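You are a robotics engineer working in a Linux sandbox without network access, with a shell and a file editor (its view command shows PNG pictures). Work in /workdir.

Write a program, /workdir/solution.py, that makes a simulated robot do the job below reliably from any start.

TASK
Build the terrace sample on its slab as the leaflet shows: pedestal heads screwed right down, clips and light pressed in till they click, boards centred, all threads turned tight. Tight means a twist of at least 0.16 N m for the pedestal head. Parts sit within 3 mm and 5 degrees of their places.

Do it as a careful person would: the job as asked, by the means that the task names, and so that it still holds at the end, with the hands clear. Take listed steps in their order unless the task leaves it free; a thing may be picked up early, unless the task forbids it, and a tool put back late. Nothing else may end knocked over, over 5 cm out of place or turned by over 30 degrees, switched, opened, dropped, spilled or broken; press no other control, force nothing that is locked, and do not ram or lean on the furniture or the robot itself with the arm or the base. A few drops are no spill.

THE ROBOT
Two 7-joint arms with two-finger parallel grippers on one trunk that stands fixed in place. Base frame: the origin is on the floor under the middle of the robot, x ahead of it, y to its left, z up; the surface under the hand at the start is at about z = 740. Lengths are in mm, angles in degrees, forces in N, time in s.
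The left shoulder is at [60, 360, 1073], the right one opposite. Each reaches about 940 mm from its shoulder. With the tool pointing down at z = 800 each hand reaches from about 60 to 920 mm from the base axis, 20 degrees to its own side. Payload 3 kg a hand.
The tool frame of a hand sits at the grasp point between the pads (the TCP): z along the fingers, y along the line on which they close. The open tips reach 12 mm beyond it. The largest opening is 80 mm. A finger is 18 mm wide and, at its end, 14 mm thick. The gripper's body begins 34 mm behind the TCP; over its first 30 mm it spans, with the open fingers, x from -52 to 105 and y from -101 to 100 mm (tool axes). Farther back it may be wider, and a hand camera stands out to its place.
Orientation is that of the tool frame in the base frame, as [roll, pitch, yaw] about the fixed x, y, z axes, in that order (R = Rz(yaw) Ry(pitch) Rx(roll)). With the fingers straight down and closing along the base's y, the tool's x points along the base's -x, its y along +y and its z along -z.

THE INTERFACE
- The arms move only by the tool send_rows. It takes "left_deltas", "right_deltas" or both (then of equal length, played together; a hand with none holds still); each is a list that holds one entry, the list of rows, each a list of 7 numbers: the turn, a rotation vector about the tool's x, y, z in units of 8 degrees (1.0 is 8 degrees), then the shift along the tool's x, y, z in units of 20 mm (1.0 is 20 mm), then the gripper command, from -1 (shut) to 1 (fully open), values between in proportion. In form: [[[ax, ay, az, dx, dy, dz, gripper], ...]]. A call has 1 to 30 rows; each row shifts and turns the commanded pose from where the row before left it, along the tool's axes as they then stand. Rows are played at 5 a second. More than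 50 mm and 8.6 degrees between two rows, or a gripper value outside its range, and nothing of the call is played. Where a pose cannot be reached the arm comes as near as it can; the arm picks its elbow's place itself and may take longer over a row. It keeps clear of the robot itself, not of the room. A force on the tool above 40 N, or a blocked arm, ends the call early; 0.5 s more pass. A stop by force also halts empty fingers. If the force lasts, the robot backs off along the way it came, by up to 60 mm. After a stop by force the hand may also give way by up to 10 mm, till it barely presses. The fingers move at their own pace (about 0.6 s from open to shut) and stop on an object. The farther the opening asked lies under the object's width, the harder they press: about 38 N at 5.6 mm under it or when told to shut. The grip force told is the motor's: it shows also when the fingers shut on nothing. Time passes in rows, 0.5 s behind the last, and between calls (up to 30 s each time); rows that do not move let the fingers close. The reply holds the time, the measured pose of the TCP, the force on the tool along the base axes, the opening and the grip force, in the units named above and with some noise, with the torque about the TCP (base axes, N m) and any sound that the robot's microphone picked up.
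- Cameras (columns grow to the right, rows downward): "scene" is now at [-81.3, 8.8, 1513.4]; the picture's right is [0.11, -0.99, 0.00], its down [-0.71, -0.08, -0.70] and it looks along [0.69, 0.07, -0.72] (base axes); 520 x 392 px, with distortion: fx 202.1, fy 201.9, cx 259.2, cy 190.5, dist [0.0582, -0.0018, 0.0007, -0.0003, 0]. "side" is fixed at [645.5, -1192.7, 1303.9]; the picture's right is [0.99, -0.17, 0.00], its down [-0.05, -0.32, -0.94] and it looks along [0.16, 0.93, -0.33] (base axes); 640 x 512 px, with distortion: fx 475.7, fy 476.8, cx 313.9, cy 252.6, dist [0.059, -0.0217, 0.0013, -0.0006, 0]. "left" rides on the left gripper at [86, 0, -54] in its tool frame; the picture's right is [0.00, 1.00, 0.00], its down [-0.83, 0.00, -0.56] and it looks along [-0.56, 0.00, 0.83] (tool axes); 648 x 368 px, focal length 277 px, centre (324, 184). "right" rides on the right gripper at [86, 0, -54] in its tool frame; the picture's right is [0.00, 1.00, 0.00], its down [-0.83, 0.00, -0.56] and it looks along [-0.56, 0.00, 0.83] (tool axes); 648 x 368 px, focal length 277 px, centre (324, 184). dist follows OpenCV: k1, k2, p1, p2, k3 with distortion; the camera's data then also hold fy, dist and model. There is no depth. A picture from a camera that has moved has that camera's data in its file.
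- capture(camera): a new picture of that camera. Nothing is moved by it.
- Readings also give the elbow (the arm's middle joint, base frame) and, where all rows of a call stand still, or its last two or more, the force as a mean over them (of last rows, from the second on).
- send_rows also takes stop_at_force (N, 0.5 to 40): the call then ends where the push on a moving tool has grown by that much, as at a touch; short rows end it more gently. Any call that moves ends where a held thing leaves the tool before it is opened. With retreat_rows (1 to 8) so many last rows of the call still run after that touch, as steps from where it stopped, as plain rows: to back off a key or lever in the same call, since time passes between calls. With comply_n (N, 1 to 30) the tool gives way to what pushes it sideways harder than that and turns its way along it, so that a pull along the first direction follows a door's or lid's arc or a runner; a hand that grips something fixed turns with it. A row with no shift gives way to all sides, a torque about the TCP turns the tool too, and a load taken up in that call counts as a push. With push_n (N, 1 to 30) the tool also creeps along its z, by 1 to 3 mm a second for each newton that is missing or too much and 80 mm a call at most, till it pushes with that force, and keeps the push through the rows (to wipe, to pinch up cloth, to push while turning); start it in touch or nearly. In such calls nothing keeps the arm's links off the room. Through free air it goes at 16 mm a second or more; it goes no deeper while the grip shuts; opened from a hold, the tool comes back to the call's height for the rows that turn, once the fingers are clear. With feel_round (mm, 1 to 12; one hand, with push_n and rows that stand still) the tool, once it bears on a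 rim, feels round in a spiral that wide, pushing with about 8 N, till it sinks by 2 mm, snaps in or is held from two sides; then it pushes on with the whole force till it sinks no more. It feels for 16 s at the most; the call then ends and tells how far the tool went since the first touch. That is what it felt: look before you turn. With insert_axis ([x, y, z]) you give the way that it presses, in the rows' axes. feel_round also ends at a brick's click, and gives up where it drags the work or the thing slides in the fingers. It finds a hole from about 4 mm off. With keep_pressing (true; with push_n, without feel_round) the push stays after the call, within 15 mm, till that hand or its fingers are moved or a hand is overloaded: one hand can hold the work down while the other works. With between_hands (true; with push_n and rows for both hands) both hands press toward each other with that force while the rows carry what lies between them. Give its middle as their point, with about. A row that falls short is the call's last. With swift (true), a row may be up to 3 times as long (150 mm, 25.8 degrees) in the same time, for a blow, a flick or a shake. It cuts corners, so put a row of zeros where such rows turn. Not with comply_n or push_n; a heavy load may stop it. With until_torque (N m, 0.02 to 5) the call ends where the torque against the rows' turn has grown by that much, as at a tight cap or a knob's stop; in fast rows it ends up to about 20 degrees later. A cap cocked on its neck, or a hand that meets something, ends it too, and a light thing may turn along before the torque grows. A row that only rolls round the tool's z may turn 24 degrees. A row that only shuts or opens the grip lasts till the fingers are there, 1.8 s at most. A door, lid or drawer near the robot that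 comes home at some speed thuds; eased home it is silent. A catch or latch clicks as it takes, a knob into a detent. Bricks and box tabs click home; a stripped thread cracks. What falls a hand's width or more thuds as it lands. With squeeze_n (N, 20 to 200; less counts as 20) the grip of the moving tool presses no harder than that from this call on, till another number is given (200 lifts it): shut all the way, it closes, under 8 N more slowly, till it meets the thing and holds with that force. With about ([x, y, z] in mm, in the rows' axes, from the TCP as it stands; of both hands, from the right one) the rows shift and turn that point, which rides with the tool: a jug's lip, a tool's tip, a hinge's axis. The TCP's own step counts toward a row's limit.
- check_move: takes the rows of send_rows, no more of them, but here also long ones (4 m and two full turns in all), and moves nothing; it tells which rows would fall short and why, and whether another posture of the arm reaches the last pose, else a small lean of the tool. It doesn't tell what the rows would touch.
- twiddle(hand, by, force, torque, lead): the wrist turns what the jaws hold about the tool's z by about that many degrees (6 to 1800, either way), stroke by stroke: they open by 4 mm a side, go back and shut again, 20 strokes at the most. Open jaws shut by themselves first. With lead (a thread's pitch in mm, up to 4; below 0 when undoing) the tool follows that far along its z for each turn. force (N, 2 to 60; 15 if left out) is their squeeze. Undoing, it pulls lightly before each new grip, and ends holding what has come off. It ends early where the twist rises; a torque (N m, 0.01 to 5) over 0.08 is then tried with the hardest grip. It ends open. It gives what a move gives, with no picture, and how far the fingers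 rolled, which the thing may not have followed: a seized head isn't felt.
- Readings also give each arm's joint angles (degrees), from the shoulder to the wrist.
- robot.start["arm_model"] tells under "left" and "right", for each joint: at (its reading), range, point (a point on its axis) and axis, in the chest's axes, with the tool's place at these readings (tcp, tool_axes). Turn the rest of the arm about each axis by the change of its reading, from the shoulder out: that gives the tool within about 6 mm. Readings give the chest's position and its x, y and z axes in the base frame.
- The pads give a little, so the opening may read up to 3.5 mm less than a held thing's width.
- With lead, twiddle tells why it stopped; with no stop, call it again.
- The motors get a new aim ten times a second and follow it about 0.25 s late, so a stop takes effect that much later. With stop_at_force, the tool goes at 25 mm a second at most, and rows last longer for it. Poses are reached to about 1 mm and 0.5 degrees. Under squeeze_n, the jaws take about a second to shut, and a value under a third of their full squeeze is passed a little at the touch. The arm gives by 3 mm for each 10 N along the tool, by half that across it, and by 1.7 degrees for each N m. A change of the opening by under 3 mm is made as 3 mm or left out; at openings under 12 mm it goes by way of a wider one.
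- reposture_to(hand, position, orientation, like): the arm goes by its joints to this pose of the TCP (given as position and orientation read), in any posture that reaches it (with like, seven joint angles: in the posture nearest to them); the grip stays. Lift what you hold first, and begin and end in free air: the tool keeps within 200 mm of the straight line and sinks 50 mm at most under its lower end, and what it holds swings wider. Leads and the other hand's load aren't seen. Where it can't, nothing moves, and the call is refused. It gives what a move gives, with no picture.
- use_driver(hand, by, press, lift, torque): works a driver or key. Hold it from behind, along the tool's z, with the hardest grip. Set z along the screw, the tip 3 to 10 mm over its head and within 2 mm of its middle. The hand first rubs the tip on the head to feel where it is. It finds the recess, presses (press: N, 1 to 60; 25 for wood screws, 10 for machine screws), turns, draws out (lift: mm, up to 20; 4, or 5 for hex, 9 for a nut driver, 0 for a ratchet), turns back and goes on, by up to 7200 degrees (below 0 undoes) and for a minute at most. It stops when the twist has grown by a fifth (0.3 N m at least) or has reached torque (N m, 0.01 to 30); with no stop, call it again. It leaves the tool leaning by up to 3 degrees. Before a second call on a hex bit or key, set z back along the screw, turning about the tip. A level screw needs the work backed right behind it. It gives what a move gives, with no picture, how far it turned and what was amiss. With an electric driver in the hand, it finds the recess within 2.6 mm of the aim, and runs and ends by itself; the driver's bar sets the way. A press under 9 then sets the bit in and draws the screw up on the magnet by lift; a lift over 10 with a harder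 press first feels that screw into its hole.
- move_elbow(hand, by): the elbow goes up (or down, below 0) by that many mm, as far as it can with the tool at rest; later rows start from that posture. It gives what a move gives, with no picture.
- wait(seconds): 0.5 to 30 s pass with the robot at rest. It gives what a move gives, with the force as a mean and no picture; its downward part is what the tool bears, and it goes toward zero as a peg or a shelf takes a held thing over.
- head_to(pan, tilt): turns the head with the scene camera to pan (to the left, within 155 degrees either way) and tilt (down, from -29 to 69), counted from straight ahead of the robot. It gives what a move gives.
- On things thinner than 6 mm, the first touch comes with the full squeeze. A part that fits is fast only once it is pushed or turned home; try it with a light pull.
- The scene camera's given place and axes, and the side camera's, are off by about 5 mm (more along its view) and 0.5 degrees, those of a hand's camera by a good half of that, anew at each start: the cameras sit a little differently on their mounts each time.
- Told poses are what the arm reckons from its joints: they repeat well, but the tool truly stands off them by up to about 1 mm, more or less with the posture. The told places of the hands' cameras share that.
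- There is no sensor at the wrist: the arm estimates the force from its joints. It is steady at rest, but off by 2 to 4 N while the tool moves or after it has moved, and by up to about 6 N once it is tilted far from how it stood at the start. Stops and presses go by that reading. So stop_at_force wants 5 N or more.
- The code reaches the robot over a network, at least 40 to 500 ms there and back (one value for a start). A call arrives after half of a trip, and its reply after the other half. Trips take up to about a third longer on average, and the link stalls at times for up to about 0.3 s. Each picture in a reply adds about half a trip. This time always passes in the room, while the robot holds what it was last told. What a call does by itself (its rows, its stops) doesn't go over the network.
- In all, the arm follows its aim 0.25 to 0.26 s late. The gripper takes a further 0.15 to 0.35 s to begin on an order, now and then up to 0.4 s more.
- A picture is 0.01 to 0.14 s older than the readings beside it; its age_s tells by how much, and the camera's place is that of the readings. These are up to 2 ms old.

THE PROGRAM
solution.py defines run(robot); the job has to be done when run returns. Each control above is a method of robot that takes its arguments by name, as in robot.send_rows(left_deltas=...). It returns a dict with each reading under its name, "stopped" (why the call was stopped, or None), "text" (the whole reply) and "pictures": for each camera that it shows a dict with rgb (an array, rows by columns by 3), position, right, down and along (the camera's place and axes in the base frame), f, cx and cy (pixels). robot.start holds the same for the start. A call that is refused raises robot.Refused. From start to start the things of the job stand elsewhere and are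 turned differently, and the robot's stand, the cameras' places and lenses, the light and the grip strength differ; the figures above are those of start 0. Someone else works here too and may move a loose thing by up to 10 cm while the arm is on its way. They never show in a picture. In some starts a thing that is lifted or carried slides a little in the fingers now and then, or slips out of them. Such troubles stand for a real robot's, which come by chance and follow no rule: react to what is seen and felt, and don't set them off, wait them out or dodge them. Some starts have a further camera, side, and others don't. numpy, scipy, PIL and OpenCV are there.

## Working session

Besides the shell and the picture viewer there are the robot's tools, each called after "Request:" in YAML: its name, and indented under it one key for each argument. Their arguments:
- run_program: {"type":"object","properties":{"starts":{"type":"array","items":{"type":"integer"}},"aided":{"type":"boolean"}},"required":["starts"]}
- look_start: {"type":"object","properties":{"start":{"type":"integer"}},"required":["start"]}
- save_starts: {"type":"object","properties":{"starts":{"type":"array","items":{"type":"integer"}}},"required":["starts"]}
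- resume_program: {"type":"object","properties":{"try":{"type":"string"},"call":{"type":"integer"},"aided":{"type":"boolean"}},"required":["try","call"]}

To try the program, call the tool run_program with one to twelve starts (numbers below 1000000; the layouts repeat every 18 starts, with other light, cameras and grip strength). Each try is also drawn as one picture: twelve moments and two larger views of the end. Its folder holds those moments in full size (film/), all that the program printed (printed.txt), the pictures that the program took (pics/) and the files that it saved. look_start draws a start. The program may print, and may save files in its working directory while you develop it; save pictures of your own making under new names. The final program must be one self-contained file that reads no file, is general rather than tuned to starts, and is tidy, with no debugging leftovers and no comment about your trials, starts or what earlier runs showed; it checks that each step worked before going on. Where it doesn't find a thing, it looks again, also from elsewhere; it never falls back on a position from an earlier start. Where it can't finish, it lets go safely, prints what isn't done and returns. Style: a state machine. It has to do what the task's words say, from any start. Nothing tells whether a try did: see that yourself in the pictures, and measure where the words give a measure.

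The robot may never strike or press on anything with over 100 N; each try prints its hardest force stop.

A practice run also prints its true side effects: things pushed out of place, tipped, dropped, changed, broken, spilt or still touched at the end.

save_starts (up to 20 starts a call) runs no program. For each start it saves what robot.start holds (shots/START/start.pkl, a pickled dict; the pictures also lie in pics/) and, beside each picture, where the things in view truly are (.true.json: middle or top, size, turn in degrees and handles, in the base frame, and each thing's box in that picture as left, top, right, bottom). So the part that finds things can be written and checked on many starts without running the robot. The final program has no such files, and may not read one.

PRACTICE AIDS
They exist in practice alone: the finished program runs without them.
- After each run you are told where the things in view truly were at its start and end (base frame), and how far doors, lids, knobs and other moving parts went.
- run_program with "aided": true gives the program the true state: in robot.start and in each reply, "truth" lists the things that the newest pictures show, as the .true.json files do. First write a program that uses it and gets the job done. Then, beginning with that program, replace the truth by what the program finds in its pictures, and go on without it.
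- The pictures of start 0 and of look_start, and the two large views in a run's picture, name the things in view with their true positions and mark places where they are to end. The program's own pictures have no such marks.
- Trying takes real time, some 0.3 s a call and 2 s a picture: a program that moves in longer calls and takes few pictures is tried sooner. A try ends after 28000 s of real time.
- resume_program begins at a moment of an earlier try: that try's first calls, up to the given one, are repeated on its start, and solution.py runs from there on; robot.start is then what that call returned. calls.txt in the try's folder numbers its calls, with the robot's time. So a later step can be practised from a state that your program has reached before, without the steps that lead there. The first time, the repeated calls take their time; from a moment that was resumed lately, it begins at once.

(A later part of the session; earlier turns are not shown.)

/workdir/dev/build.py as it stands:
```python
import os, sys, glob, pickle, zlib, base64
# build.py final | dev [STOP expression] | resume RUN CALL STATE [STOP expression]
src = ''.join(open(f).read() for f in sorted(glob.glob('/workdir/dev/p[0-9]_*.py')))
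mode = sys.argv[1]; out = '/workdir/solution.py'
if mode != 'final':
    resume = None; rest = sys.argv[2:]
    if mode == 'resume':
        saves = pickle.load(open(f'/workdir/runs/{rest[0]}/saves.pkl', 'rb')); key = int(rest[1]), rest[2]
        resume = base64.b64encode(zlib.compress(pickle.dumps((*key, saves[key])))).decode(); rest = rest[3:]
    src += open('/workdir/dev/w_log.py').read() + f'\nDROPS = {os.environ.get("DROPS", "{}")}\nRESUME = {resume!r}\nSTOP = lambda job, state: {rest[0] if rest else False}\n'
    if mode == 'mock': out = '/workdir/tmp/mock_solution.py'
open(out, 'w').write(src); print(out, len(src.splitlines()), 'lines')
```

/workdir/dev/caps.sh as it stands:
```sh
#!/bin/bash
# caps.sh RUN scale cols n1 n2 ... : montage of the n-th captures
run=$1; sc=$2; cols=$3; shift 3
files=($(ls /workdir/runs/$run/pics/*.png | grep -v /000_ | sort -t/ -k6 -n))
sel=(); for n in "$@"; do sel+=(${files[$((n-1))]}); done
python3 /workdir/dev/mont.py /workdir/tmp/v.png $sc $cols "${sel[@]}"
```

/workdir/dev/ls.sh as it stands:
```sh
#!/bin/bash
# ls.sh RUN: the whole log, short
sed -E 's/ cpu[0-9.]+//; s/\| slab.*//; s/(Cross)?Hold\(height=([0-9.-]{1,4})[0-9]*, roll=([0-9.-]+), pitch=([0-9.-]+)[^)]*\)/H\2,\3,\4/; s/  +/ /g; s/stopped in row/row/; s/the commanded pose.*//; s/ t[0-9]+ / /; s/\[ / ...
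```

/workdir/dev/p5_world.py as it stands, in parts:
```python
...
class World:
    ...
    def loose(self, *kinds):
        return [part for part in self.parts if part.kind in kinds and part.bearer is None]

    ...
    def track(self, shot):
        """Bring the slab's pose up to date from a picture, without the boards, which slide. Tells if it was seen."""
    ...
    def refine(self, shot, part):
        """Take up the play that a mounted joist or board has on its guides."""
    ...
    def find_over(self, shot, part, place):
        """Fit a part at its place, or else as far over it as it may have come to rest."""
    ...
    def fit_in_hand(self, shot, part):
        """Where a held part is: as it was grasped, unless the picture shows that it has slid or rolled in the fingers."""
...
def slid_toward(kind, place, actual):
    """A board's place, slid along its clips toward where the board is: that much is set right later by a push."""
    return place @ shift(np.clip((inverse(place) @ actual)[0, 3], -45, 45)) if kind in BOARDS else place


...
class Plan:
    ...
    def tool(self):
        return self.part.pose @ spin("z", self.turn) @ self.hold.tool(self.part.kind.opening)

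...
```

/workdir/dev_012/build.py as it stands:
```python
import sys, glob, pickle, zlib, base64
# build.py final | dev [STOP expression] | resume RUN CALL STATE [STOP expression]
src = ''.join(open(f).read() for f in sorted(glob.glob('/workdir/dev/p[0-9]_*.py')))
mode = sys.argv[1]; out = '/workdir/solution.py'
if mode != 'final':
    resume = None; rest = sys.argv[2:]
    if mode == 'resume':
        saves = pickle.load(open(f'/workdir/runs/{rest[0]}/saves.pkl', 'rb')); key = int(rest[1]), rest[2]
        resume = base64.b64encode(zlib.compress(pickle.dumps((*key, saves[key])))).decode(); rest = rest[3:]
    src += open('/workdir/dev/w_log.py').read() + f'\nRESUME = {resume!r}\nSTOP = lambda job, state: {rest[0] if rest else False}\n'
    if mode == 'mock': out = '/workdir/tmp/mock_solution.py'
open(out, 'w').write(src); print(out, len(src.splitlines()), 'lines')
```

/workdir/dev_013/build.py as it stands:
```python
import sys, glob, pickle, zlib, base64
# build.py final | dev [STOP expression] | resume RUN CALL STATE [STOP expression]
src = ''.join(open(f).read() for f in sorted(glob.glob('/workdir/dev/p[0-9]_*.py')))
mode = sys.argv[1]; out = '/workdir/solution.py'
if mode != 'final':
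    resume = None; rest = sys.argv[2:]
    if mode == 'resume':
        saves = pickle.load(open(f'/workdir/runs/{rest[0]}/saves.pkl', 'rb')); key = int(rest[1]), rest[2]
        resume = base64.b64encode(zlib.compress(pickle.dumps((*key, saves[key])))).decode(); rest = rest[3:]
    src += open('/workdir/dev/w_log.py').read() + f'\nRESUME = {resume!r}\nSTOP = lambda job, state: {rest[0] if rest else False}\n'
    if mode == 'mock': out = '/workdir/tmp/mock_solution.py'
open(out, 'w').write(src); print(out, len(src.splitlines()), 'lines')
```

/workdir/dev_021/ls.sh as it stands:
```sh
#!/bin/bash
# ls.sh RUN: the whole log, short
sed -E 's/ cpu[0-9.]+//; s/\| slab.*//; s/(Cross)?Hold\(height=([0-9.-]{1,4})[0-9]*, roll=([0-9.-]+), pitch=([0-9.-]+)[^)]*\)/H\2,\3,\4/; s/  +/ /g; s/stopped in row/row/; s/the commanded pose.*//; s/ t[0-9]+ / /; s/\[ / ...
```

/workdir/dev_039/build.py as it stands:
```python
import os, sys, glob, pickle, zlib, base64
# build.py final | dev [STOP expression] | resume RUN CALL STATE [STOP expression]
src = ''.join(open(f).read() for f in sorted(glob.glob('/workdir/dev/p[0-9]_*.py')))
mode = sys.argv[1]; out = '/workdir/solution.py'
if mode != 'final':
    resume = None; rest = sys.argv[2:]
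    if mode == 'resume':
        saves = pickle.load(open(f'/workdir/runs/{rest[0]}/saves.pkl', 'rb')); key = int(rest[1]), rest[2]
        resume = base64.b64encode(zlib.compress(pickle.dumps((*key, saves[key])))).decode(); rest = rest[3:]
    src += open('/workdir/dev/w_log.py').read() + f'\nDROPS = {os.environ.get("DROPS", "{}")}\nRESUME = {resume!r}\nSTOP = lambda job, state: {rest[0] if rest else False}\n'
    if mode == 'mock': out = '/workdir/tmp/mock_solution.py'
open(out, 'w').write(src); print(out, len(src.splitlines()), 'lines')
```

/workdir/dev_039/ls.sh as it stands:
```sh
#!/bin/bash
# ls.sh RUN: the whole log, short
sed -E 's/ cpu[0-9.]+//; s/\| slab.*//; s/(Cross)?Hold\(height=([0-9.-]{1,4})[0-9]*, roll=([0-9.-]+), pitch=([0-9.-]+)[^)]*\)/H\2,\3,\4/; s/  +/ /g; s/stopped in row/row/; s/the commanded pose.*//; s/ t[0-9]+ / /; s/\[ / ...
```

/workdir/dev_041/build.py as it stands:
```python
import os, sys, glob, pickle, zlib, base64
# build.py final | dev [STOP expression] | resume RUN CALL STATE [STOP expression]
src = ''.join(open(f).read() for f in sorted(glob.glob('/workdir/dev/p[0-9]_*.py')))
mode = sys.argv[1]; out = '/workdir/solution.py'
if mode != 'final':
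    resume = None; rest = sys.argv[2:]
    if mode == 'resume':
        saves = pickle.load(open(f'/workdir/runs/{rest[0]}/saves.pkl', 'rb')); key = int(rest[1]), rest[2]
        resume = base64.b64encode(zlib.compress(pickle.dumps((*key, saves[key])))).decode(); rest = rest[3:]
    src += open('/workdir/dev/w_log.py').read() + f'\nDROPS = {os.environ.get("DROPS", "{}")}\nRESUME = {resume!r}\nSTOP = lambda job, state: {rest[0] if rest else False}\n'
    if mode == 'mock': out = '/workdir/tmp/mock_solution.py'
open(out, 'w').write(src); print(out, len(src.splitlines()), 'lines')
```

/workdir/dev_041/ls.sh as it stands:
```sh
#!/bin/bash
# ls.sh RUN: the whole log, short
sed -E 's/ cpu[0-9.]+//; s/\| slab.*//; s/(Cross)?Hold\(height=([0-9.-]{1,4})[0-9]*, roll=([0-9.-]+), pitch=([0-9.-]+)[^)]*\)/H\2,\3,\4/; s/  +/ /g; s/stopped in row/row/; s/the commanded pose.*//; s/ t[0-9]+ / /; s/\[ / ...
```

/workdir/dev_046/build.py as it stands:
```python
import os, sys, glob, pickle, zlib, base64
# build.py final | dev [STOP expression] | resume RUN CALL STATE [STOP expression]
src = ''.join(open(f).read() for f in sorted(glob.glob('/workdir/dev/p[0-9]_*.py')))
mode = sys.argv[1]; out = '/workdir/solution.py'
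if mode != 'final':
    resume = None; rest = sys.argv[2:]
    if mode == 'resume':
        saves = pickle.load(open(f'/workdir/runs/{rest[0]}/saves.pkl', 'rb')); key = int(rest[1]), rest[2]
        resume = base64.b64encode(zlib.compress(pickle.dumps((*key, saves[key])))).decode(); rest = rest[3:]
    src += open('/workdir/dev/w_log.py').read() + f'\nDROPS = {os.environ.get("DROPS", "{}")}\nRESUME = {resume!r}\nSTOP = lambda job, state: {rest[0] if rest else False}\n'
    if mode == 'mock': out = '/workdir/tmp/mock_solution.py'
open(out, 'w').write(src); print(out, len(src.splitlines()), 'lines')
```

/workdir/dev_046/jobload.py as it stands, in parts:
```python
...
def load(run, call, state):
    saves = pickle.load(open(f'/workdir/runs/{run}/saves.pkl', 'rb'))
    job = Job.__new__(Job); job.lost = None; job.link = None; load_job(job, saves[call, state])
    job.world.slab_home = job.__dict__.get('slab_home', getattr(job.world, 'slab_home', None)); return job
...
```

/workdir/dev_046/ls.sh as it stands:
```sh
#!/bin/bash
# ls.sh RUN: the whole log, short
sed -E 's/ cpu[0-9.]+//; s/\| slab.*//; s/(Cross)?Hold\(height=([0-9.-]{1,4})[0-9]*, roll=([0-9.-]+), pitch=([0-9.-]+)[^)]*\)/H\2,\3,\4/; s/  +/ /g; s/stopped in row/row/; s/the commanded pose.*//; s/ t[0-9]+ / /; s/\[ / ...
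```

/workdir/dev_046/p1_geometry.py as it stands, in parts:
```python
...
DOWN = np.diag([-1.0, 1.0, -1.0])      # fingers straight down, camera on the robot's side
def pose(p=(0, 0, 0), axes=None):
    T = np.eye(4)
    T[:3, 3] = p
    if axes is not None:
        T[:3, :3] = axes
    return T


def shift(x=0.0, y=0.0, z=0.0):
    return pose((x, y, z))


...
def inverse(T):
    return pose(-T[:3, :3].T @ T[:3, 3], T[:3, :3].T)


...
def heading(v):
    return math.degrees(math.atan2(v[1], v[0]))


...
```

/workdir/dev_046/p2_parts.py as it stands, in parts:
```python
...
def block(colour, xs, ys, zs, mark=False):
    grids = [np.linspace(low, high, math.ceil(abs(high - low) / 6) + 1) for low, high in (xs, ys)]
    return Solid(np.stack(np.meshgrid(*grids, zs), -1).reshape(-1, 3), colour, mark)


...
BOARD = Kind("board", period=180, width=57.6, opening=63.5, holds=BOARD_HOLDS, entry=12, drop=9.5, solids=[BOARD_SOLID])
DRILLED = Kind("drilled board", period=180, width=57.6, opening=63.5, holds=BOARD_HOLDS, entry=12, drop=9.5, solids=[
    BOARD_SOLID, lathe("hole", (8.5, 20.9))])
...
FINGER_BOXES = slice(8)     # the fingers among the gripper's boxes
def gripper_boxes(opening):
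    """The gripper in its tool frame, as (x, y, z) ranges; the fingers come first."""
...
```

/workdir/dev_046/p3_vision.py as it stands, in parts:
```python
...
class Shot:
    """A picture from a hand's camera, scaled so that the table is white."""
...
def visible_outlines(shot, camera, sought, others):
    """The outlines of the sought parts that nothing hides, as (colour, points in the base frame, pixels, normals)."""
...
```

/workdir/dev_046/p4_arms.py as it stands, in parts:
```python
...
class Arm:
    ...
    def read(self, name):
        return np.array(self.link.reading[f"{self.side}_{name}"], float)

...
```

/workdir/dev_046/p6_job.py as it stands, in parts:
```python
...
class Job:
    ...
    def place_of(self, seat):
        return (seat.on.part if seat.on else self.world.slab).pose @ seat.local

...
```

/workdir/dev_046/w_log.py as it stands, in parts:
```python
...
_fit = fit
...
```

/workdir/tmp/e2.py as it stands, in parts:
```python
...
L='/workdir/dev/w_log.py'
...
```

View /workdir/tmp/v1.png

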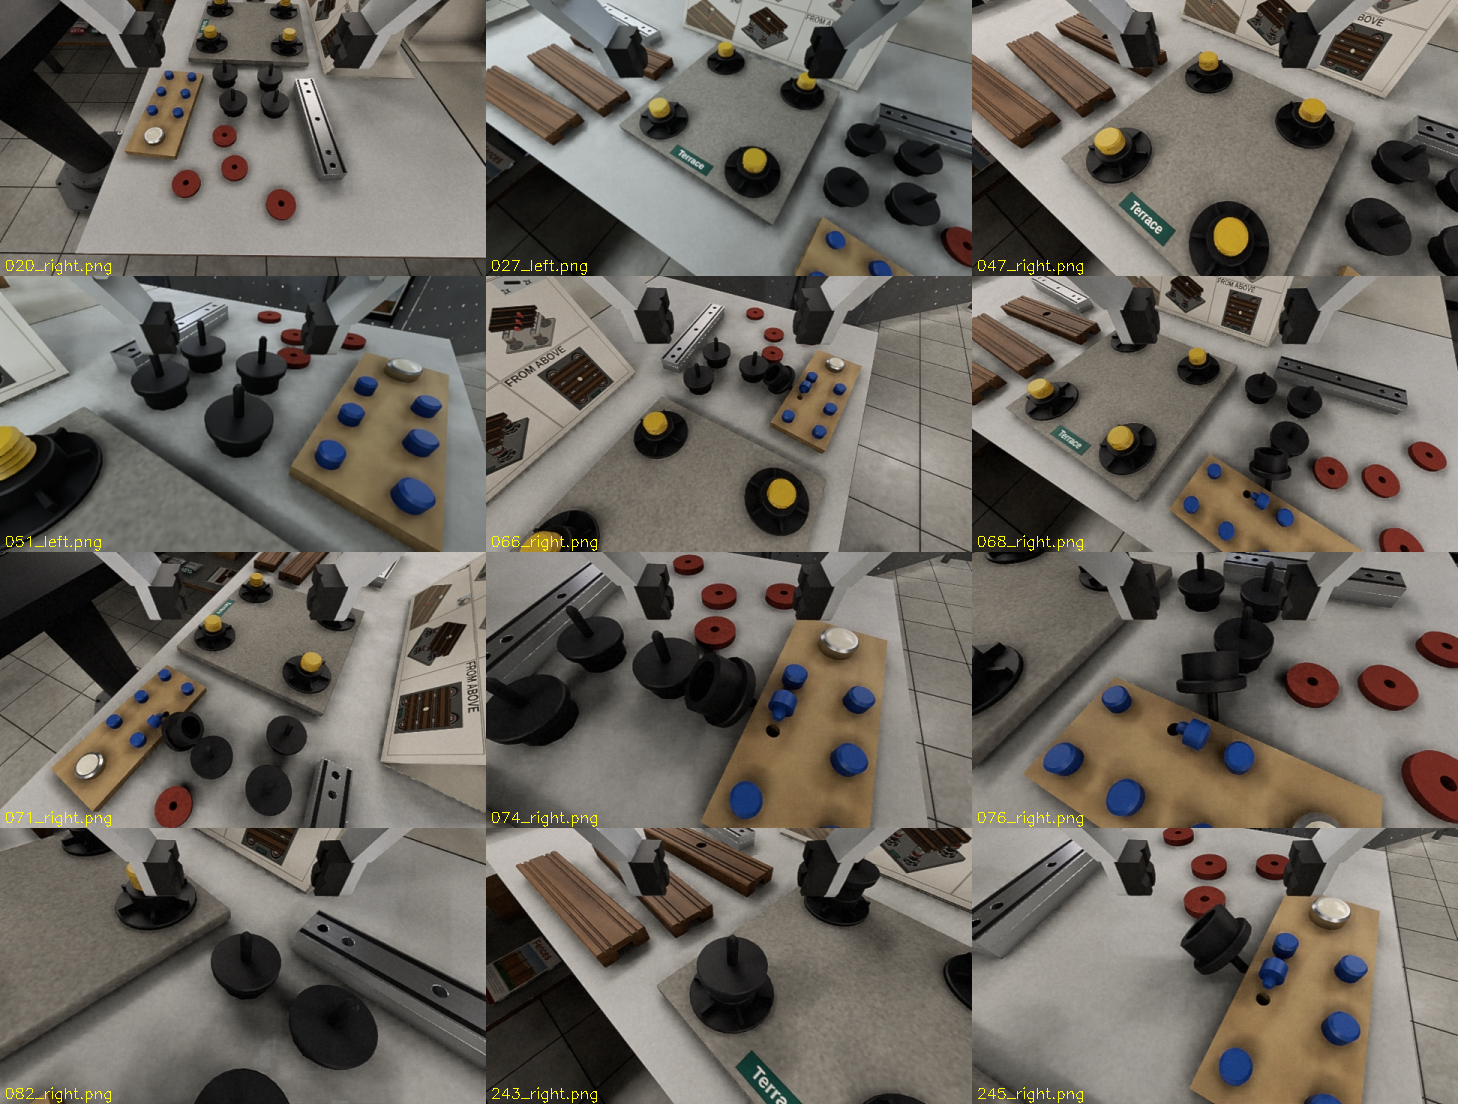

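View /workdir/tmp/v.png

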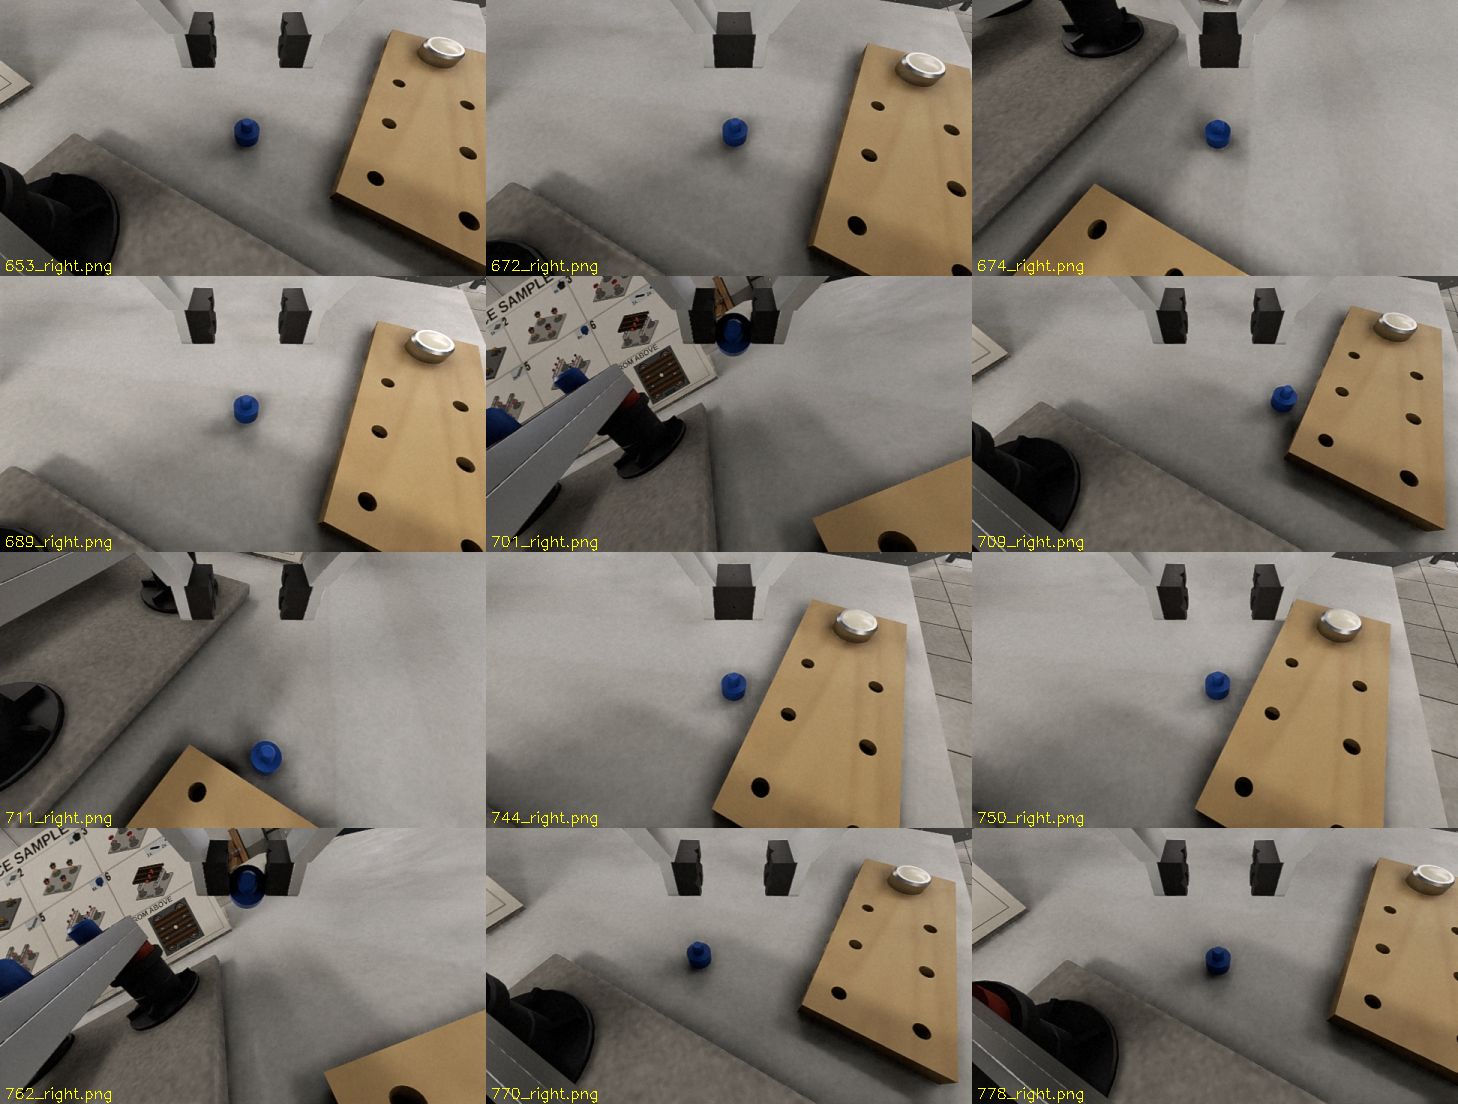

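```bash
cd /workdir && python3 dev/build.py dev; for k in head pad joist clip board light; do echo $k $(grep -L "practice" runs/*/log.txt runs/*/printed.txt | xargs grep -l "$k left the fingers" | cut -d/ -f2 | sort -u | while read r; do grep -q practice runs/$r/log.txt 2>/dev/null || echo $r; done | sed 's/_start/:/' | tr '\n' ' '); done
```

```text
/workdir/solution.py 2036 lines
head 010:1 010:4 041:252 046:255 046:263
pad 011:2 013:11 026:120 026:121 040:234 040:238 046:253 046:255 046:259
joist 011:13 011:3 036:208 039:213 041:245 041:251 041:252 046:262
clip 026:125
board 011:3 012:5 022:108 026:119 026:123 029:119 038:205 040:237 041:241 046:253
light 038:205 040:234
```

Request:
run_program:
  starts: [263,260,258]
  aided: true

```text
start 263: the program ran to its end; ended at 1152 s after 615 calls; force stops 0; side effects: none; picture: runs/047_start263/film.png
truly, at the start (base frame, mm): pedestal slab middle [744.0, 55.0, 766.0], turned -93.0 degrees; joist pad middle [696.0, -276.0, 744.0], turned -91.0 degrees; joist pad middle [643.0, -363.0, 744.0], turned -100.0 degrees; joist pad middle [715.0, -336.0, 744.0], turned -93.0 degrees; joist pad middle [782.0, -392.0, 744.0], turned -102.0 degrees; aluminium joist middle [852.0, 416.0, 752.0], turned -9.0 degrees; aluminium joist middle [855.0, -252.0, 752.0], turned 4.0 degrees; reeded teak board middle [570.0, 384.0, 750.0], turned -90.0 degrees; drilled teak board middle [763.0, 349.0, 750.0], turned -90.0 degrees; reeded teak board middle [661.0, 358.0, 750.0], turned -96.0 degrees; pedestal head middle [690.0, -134.0, 766.0], turned -99.0 degrees; pedestal head middle [709.0, -210.0, 766.0], turned -87.0 degrees; pedestal head middle [780.0, -143.0, 766.0], turned -84.0 degrees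; pedestal head middle [785.0, -213.0, 766.0], turned -90.0 degrees; board clip middle [574.0, -134.0, 754.0], turned -96.0 degrees; board clip middle [569.0, -182.0, 754.0], turned -96.0 degrees
truly, at the end (base frame, mm): pedestal slab middle [724.0, 52.0, 766.0], turned -94.0 degrees; joist pad middle [817.0, 126.0, 807.0], turned -80.0 degrees; joist pad middle [630.0, -22.0, 807.0], turned -44.0 degrees; joist pad middle [642.0, 137.0, 807.0], turned -52.0 degrees; joist pad middle [806.0, -34.0, 807.0], turned -75.0 degrees; aluminium joist middle [729.0, 131.0, 823.0], turned 86.0 degrees; aluminium joist middle [718.0, -27.0, 823.0], turned -94.0 degrees; reeded teak board middle [789.0, 48.0, 846.0], turned -94.0 degrees; drilled teak board middle [723.0, 53.0, 846.0], turned -94.0 degrees; reeded teak board middle [658.0, 57.0, 846.0], turned -94.0 degrees; pedestal head middle [818.0, 126.0, 804.0], turned -76.0 degrees; pedestal head middle [807.0, -34.0, 804.0], turned -62.0 degrees; pedestal head middle [642.0, 138.0, 804.0], turned -58.0 degrees; pedestal head middle [631.0, -22.0, 804.0], turned -45.0 degrees; board clip middle [729.0, 131.0, 837.0], turned -70.0 degrees; board clip middle [718.0, -27.0, 837.0], turned -71.0 degrees
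158 log lines; last: [614] t1152 PARK>DONE cpu0.0
GRASP: the joist left the fingers
RECOVER: the left arm was stopped: stopped in row 1 (left hand): the held thing left the tool; the commanded pose is now

start 260: the program ran to its end; ended at 1041 s after 599 calls; force stops 0; side effects: none; picture: runs/047_start260/film.png
truly, at the start (base frame, mm): pedestal slab middle [726.0, 75.0, 766.0], turned -94.0 degrees; joist pad middle [708.0, -269.0, 744.0], turned -76.0 degrees; joist pad middle [677.0, -352.0, 744.0], turned -105.0 degrees; joist pad middle [770.0, -276.0, 744.0], turned -87.0 degrees; joist pad middle [826.0, -400.0, 744.0], turned -58.0 degrees; aluminium joist middle [860.0, 387.0, 752.0], turned 4.0 degrees; aluminium joist middle [892.0, -251.0, 752.0], turned -25.0 degrees; reeded teak board middle [583.0, 381.0, 750.0], turned -83.0 degrees; drilled teak board middle [761.0, 363.0, 750.0], turned -88.0 degrees; reeded teak board middle [680.0, 365.0, 750.0], turned -90.0 degrees; pedestal head middle [713.0, -126.0, 766.0], turned -91.0 degrees; pedestal head middle [712.0, -195.0, 766.0], turned -93.0 degrees; pedestal head middle [789.0, -124.0, 766.0], turned -89.0 degrees; pedestal head middle [785.0, -203.0, 766.0], turned -86.0 degrees; board clip middle [564.0, -123.0, 754.0], turned -85.0 degrees; board clip middle [568.0, -171.0, 754.0], turned -85.0 degrees
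truly, at the end (base frame, mm): pedestal slab middle [708.0, 74.0, 766.0], turned -95.0 degrees; joist pad middle [802.0, 146.0, 807.0], turned -36.0 degrees; joist pad middle [614.0, 1.0, 807.0], turned -64.0 degrees; joist pad middle [627.0, 160.0, 807.0], turned -46.0 degrees; joist pad middle [789.0, -13.0, 807.0], turned -32.0 degrees; aluminium joist middle [714.0, 153.0, 823.0], turned 85.0 degrees; aluminium joist middle [701.0, -5.0, 823.0], turned -94.0 degrees; reeded teak board middle [773.0, 68.0, 846.0], turned -95.0 degrees; drilled teak board middle [707.0, 74.0, 846.0], turned -95.0 degrees; reeded teak board middle [641.0, 79.0, 846.0], turned -94.0 degrees; pedestal head middle [802.0, 147.0, 804.0], turned -54.0 degrees; pedestal head middle [627.0, 160.0, 804.0], turned -38.0 degrees; pedestal head middle [614.0, 1.0, 804.0], turned -61.0 degrees; pedestal head middle [790.0, -13.0, 804.0], turned -56.0 degrees; board clip middle [714.0, 153.0, 837.0], turned -60.0 degrees; board clip middle [767.0, -10.0, 837.0], turned -75.0 degrees
144 log lines; last: [598] t1041 PARK>DONE cpu0.0

start 258: the program ran to its end; ended at 1367 s after 676 calls; force stops 0; side effects: none; picture: runs/047_start258/film.png
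truly, at the start (base frame, mm): pedestal slab middle [754.0, 62.0, 766.0], turned -92.0 degrees; joist pad middle [712.0, -299.0, 744.0], turned -80.0 degrees; joist pad middle [590.0, -364.0, 744.0], turned -87.0 degrees; joist pad middle [803.0, -290.0, 744.0], turned -95.0 degrees; joist pad middle [798.0, -387.0, 744.0], turned -120.0 degrees; aluminium joist middle [851.0, 410.0, 752.0], turned -1.0 degrees; aluminium joist middle [891.0, -260.0, 752.0], turned -18.0 degrees; reeded teak board middle [572.0, 361.0, 750.0], turned -91.0 degrees; drilled teak board middle [761.0, 359.0, 750.0], turned -93.0 degrees; reeded teak board middle [663.0, 392.0, 750.0], turned -96.0 degrees; pedestal head middle [696.0, -130.0, 766.0], turned -101.0 degrees; pedestal head middle [689.0, -224.0, 766.0], turned -86.0 degrees; pedestal head middle [795.0, -122.0, 766.0], turned -86.0 degrees; pedestal head middle [793.0, -215.0, 766.0], turned -94.0 degrees; board clip middle [568.0, -135.0, 754.0], turned -95.0 degrees; board clip middle [564.0, -182.0, 754.0], turned -95.0 degrees
truly, at the end (base frame, mm): pedestal slab middle [732.0, 57.0, 766.0], turned -93.0 degrees; joist pad middle [823.0, 133.0, 807.0], turned 67.0 degrees; joist pad middle [648.0, 141.0, 807.0], turned -60.0 degrees; joist pad middle [640.0, -17.0, 807.0], turned -39.0 degrees; joist pad middle [815.0, -27.0, 807.0], turned -127.0 degrees; aluminium joist middle [735.0, 136.0, 823.0], turned 87.0 degrees; aluminium joist middle [727.0, -22.0, 823.0], turned -93.0 degrees; reeded teak board middle [796.0, 54.0, 846.0], turned -93.0 degrees; drilled teak board middle [731.0, 58.0, 846.0], turned -93.0 degrees; reeded teak board middle [665.0, 61.0, 846.0], turned -93.0 degrees; pedestal head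 middle [824.0, 133.0, 804.0], turned -58.0 degrees; pedestal head middle [648.0, 142.0, 804.0], turned -46.0 degrees; pedestal head middle [640.0, -18.0, 804.0], turned -73.0 degrees; pedestal head middle [816.0, -27.0, 804.0], turned -70.0 degrees; marker light middle [731.0, 58.0, 858.0], turned -68.0 degrees; clip holder middle [585.0, -215.0, 746.0], turned -95.0 degrees
176 log lines; last: [675] t1366 PARK>DONE cpu0.0
CARRY: the pad left the fingers
CARRY: the pad left the fingers
CARRY: the pad left the fingers
CARRY: the board left the fingers
```

```bash
cd /workdir && grep capture runs/046_start260/calls.txt | awk '{print NR":"$1":"int($2)}' | tail -26 | tr '\n' ' '; n=$(grep -c capture runs/046_start260/calls.txt); dev/caps.sh 046_start260 0.6 4 $(seq $((n-23)) $((n-4))); dev/ls.sh 047_start260 | tail -22
```

```text
66:495:870 67:497:873 68:499:875 69:505:885 70:513:895 71:516:900 72:518:903 73:524:914 74:526:919 75:530:928 76:532:932 77:537:943 78:545:955 79:547:958 80:553:968 81:561:978 82:563:983 83:570:996 84:573:1002 85:580:1013 86:582:1017 87:595:1032 88:602:1051 89:604:1053 90:612:1070 91:619:1083 [450] CHECK>CHOOSE clip [674.1 -3.3 835. ] err [-65.9 4.7 -0. ] tilt 0.0/0 
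[452] CHOOSE>SIGHT seat15 right clip [620.2 -215. 752.2] H2,0,0 turn 30 cost 0 
[452] SIGHT>GRASP clip [621. -214.1 752.1] err [-119. -206.1 -82.9] tilt 0.0/0
[462] LOWER>PRESS off [0.1 -0.1 1.6] F[0.5 -1.7 1.2]
[473] CHECK>CHOOSE clip [609. 2.3 835.3] err [-131. 10.3 0.3] tilt 0.0/0 
[475] CHOOSE>SIGHT seat16 left board [582.1 380.3 740.5] H8,0.0,0.0 turn 0 cost 5 
[475] SIGHT>GRASP board [582.7 380.3 740.3] err [-0.3 -0.7 0.7] dyaw -0.3 tilt 0.0/0
[494] CHECK>CHOOSE board [745.6 70.6 835.6] err [-0.4 -0.4 0. ] dyaw -0.3 tilt 0.0/0 
[496] CHOOSE>SIGHT seat17 left board [679.5 364.2 740.4] H8,0.0,0.0 turn 0 cost 15 
[496] SIGHT>GRASP board [679.3 364.3 740.2] err [-0.7 -0.7 0.6] dyaw -0.1 tilt 0.0/0
[512] CHECK>CHOOSE board [613.4 80.6 835.5] err [-1.6 -0.4 -0.1] dyaw -0.4 tilt 0.0/0 
[514] CHOOSE>SIGHT seat18 left drilled board [760. 361.7 740.2] H13,0.0,0.0 turn 0 cost 17 
[514] SIGHT>GRASP drilled board [760. 361.8 740.1] err [-1. -1.2 0.5] dyaw 0.0 tilt 0.0/0
[530] CHECK>CHOOSE drilled board [680.1 75.6 835.1] err [-0.9 -0.4 -0.4] dyaw 0.1 tilt 0.0/0 
[541] CHOOSE>SIGHT seat19 right light [602. -270.3 752.5] H2,0,0 turn 30 cost 0 
[541] SIGHT>GRASP light [601.7 -270. 752.5] (no truth)
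[553] LOWER>PRESS off [0.3 0.4 0.9] F[1. 0. 1.]
[565] CHECK>CHOOSE light [680.3 74.9 856.4] (no truth) 
[567] CHOOSE>RETURN_SLAB
[567] RETURN_SLAB>CENTRE 
[574] CENTRE>PARK 
[598] PARK>DONE
```

View /workdir/tmp/v.png

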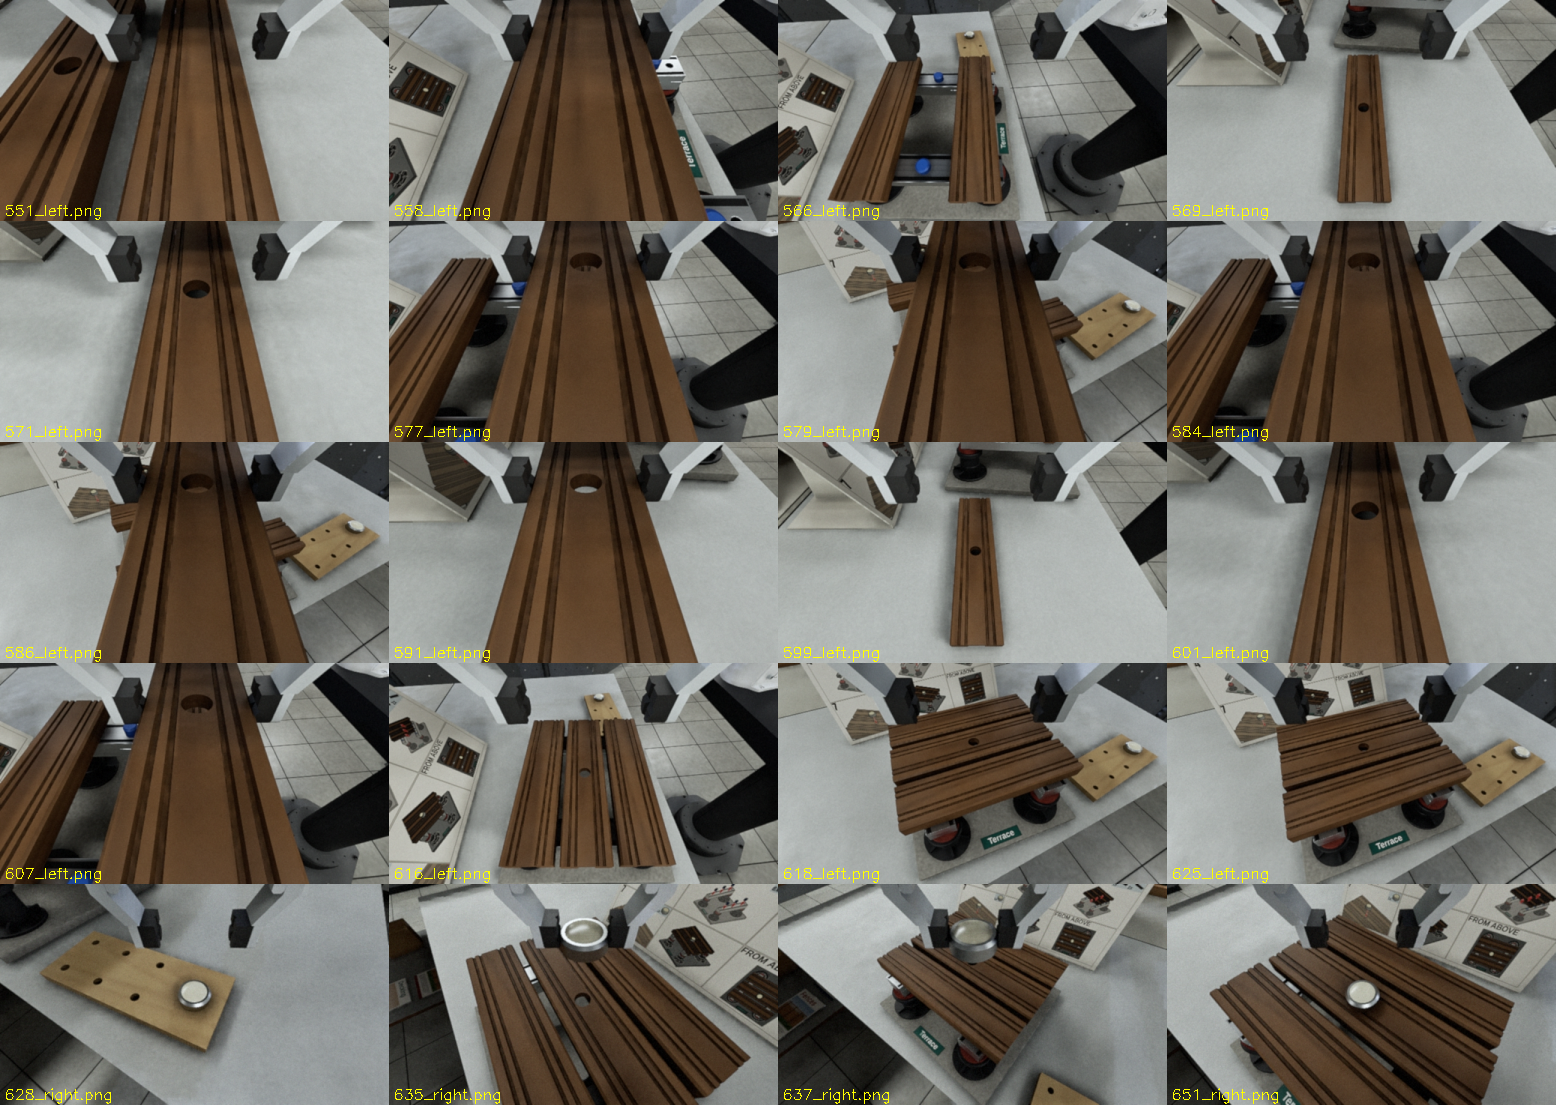

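```bash
cd /workdir && cat > tmp/slabfit.py <<'EOF'
import glob,re,collections
out=collections.defaultdict(list)
for d in sorted(glob.glob('runs/03[89]*')+glob.glob('runs/04[027]*')):
    try: L=open(d+'/log2.txt').read().splitlines()
    except: continue
    state=None; held=None; first=True
    for l in L:
        if re.fullmatch('[A-Z_]+',l): state=l; held=None; first=True; continue
        m=re.match(r'\s+fit (.+?) at .* (\d+)/(\d+)=([\d.]+) L([\d.]+)',l)
        if not m or state!='CARRY': continue
        if held is None: held=m[1]
        if m[1]=='slab' and first:
            first=False; out[held].append((float(m[4]),int(m[2]),float(m[5]),d[5:]))
for k,v in out.items():
    print(k,len(v),'bad',sum(not(a>0.5 and b>=10 and c>0.35) for a,b,c,_ in v)); print('  ',sorted(v)[:5]); print('  ',sorted(v,key=lambda t:t[1])[:4]); print('  ',sorted(v,key=lambda t:t[2])[:4])
EOF
python3 tmp/slabfit.py
```

```text
head 100 bad 0
   [(0.86, 293, 0.84, '047_start258'), (0.87, 264, 0.8, '038_start202'), (0.88, 277, 0.83, '040_start234'), (0.88, 295, 0.85, '040_start239'), (0.89, 207, 0.89, '038_start115')]
   [(0.99, 152, 1.0, '040_start232'), (0.91, 192, 0.91, '042_start250'), (0.93, 194, 0.92, '038_start208'), (0.92, 195, 0.92, '047_start260')]
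   [(0.87, 264, 0.8, '038_start202'), (0.88, 277, 0.83, '040_start234'), (0.86, 293, 0.84, '047_start258'), (0.88, 295, 0.85, '040_start239')]
pad 100 bad 0
   [(0.71, 184, 0.84, '040_start236'), (0.73, 182, 0.83, '047_start260'), (0.76, 181, 0.85, '040_start232'), (0.76, 185, 0.86, '040_start235'), (0.78, 193, 0.85, '038_start208')]
   [(0.96, 126, 0.97, '040_start232'), (1.0, 132, 1.0, '040_start231'), (0.99, 133, 1.0, '040_start236'), (0.99, 133, 1.0, '042_start231')]
   [(0.79, 224, 0.75, '047_start258'), (0.81, 263, 0.76, '038_start202'), (0.82, 262, 0.76, '040_start234'), (0.81, 259, 0.76, '042_start240')]
joist 50 bad 0
   [(0.62, 155, 0.64, '042_start240'), (0.65, 172, 0.62, '040_start230'), (0.68, 165, 0.66, '047_start260'), (0.71, 189, 0.75, '047_start263'), (0.71, 205, 0.73, '047_start260')]
   [(0.73, 99, 0.8, '040_start239'), (0.62, 155, 0.64, '042_start240'), (0.68, 165, 0.66, '047_start260'), (0.65, 172, 0.62, '040_start230')]
   [(0.65, 172, 0.62, '040_start230'), (0.62, 155, 0.64, '042_start240'), (0.68, 165, 0.66, '047_start260'), (0.71, 212, 0.69, '038_start202')]
clip 150 bad 0
   [(0.8, 490, 0.66, '040_start239'), (0.8, 627, 0.78, '038_start115'), (0.81, 467, 0.81, '038_start202'), (0.81, 608, 0.69, '042_start240'), (0.81, 638, 0.89, '040_start239')]
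   [(0.91, 450, 0.85, '047_start260'), (0.81, 467, 0.81, '038_start202'), (0.97, 483, 0.97, '047_start258'), (0.82, 486, 0.72, '038_start209')]
   [(0.82, 561, 0.62, '038_start115'), (0.83, 548, 0.62, '042_start240'), (0.8, 490, 0.66, '040_start239'), (0.87, 804, 0.67, '042_start231')]
board 51 bad 0
   [(0.71, 114, 0.66, '042_start240'), (0.74, 165, 0.56, '040_start212'), (0.8, 159, 0.84, '042_start240'), (0.81, 120, 0.9, '040_start240'), (0.81, 187, 0.63, '038_start205')]
   [(0.71, 114, 0.66, '042_start240'), (0.81, 120, 0.9, '040_start240'), (0.82, 122, 0.81, '047_start260'), (0.82, 138, 0.85, '040_start240')]
   [(0.74, 165, 0.56, '040_start212'), (0.81, 187, 0.63, '038_start205'), (0.85, 166, 0.63, '038_start208'), (0.71, 114, 0.66, '042_start240')]
drilled board 26 bad 0
   [(0.83, 131, 0.78, '042_start240'), (0.84, 126, 0.85, '042_start240'), (0.84, 127, 0.64, '040_start230'), (0.84, 128, 0.86, '042_start240'), (0.84, 133, 0.75, '040_start232')]
   [(0.86, 119, 0.84, '038_start205'), (0.86, 122, 0.62, '047_start263'), (0.94, 123, 0.89, '040_start237'), (0.84, 126, 0.85, '042_start240')]
   [(0.86, 122, 0.62, '047_start263'), (0.84, 127, 0.64, '040_start230'), (0.9, 154, 0.71, '040_start212'), (0.86, 127, 0.73, '047_start260')]
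light 26 bad 25
   [(0.2, 4, 0.0, '040_start239'), (0.24, 4, 0.0, '040_start237'), (0.27, 4, 0.0, '042_start240'), (0.32, 6, 0.0, '038_start115'), (0.36, 8, 0.0, '038_start205')]
   [(0.24, 4, 0.0, '040_start237'), (0.2, 4, 0.0, '040_start239'), (0.27, 4, 0.0, '042_start240'), (0.32, 6, 0.0, '038_start115')]
   [(0.32, 6, 0.0, '038_start115'), (0.61, 11, 0.0, '038_start202'), (0.5, 8, 0.0, '038_start205'), (0.47, 8, 0.0, '038_start205')]
```

```bash
cd /workdir && cat runs/046_start260/pics/566_left.json; echo; cat > tmp/r260.py <<'EOF'
exec(open('/workdir/dev/jobload.py').read())
import json
def shot_of(run,name,arm,width):
    j=json.load(open(f'/workdir/runs/{run}/pics/{name}.json')); j['rgb']=cv2.imread(f'/workdir/runs/{run}/pics/{name}.png')[...,::-1]
    shot=Shot(j,arm.mount)
    fingers = [block(None, xs, ys, -zs) for xs, ys, zs in gripper_boxes(width)[FINGER_BOXES]]
    shot.tool=shot.told @ inverse(arm.camera_seat)
    shot.fingers = [(fingers, shot.tool @ pose(axes=DOWN))]
    return shot
def draw(shot,parts,others):
    im=np.uint8(np.clip(shot.rgb*170,0,255))[...,::-1]; im=cv2.resize(im,None,fx=1.2,fy=1.2)
    for c,p,px,n in visible_outlines(shot,shot.camera,[(q.kind.solids,q.pose) for q in parts],[(q.kind.solids,q.pose) for q in others]):
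        for u in px: cv2.circle(im,tuple(np.int32(u*1.2+.5)),1,(0,255,0),-1)
    return im
if __name__=='__main__':
    job=load('047_start260',514,'CHOOSE'); w=job.world; arm=job.arms[0]
    def fit(shots, part, *a, **k):
        r=_fit(shots,part,*a,**k); print('   fit',part.kind.name,part.at,'->',r.pose[:3,3],round(heading(r.pose[:,0]),1),r.count,r.expected,round(r.lengthwise,2)); return r
    names=sorted(os.path.basename(f)[:-4] for f in glob.glob('/workdir/runs/046_start260/pics/5[2-6]*.png')); print(names)
    s=shot_of('046_start260','618_left',arm,63.5); w.track(s); w.track(s); good=w.slab.pose
    print('566'); s=shot_of('046_start260','566_left',arm,63.5); w.track(s)
    b=job.seats[17].part
    r=w.find_over(s,b,job.place_of(job.seats[17])); b.pose=slid_toward(BOARD,job.place_of(job.seats[17]),r.pose); w.refine(s,b)
    r=fit([s], b, w.parts, (5, 1, 0.3, 0, 0, 0.7), 10)
    ims=[draw(s,w.parts,[])]
    for n in ('577_left','607_left'):
        print(n); s=shot_of('046_start260',n,arm,57.6); d=w.loose(DRILLED)[0]; d.pose=s.tool@shift(z=25)@pose(axes=DOWN); d.pose=w.fit_in_hand(s,d); keep=w.slab.pose; w.track(s); ims.append(draw(s,w.parts,[])); w.slab.pose=keep
    cv2.imwrite('tmp/v.png',np.vstack(ims))
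EOF
python3 tmp/r260.py
```

```text
{"position": [625.1, 229.6, 1061.7], "right": [0.9971, -0.076, 0.0041], "down": [-0.0651, -0.8233, 0.564], "along": [-0.0395, -0.5626, -0.8258], "f": 277.1, "cx": 324.0, "cy": 184.0, "age_s": 0.035}
['522_right', '530_left', '532_left', '539_left', '547_left', '549_left', '551_left', '558_left', '566_left', '569_left']
   fit slab [679.9  75.5 740.6] -> [680.3  75.6 740.1] -5.2 149 352 0.57
   fit slab [680.   74.  740.6] -> [680.3  75.6 740.2] -5.2 149 352 0.58
   fit slab [679.9  75.5 740.6] -> [680.3  75.6 740.1] -5.2 149 352 0.57
   fit slab [680.   74.  740.6] -> [680.3  75.6 740.2] -5.2 149 352 0.58
566
   fit slab [679.9  75.5 740.6] -> [680.2  76.9 740.8] -4.7 262 322 0.72
   fit board [614.4  82.4 836.5] -> [614.1  82.7 836.2] 85.0 146 180 0.32
   fit board [614.4  82.4 839.5] -> [613.8  83.1 839.1] 84.8 108 181 0.36
   fit board [614.5  83.  836.5] -> [614.1  82.8 836.5] 85.0 146 180 0.32
   fit board [614.5  83.  836.5] -> [614.1  82.8 836.3] 85.0 146 180 0.32
577_left
   fit drilled board [600.1  84.  905.5] -> [600.5  82.9 905.3] -94.9 201 214 0.88
   fit slab [680.2  76.9 740.6] -> [679.2  77.1 740.8] -5.0 113 149 0.56
607_left
   fit drilled board [599.9  84.2 906.4] -> [600.3  82.8 906.1] -94.9 205 215 0.84
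   fit slab [680.2  76.9 740.6] -> [679.1  76.7 740.7] -5.0 106 147 0.56
```

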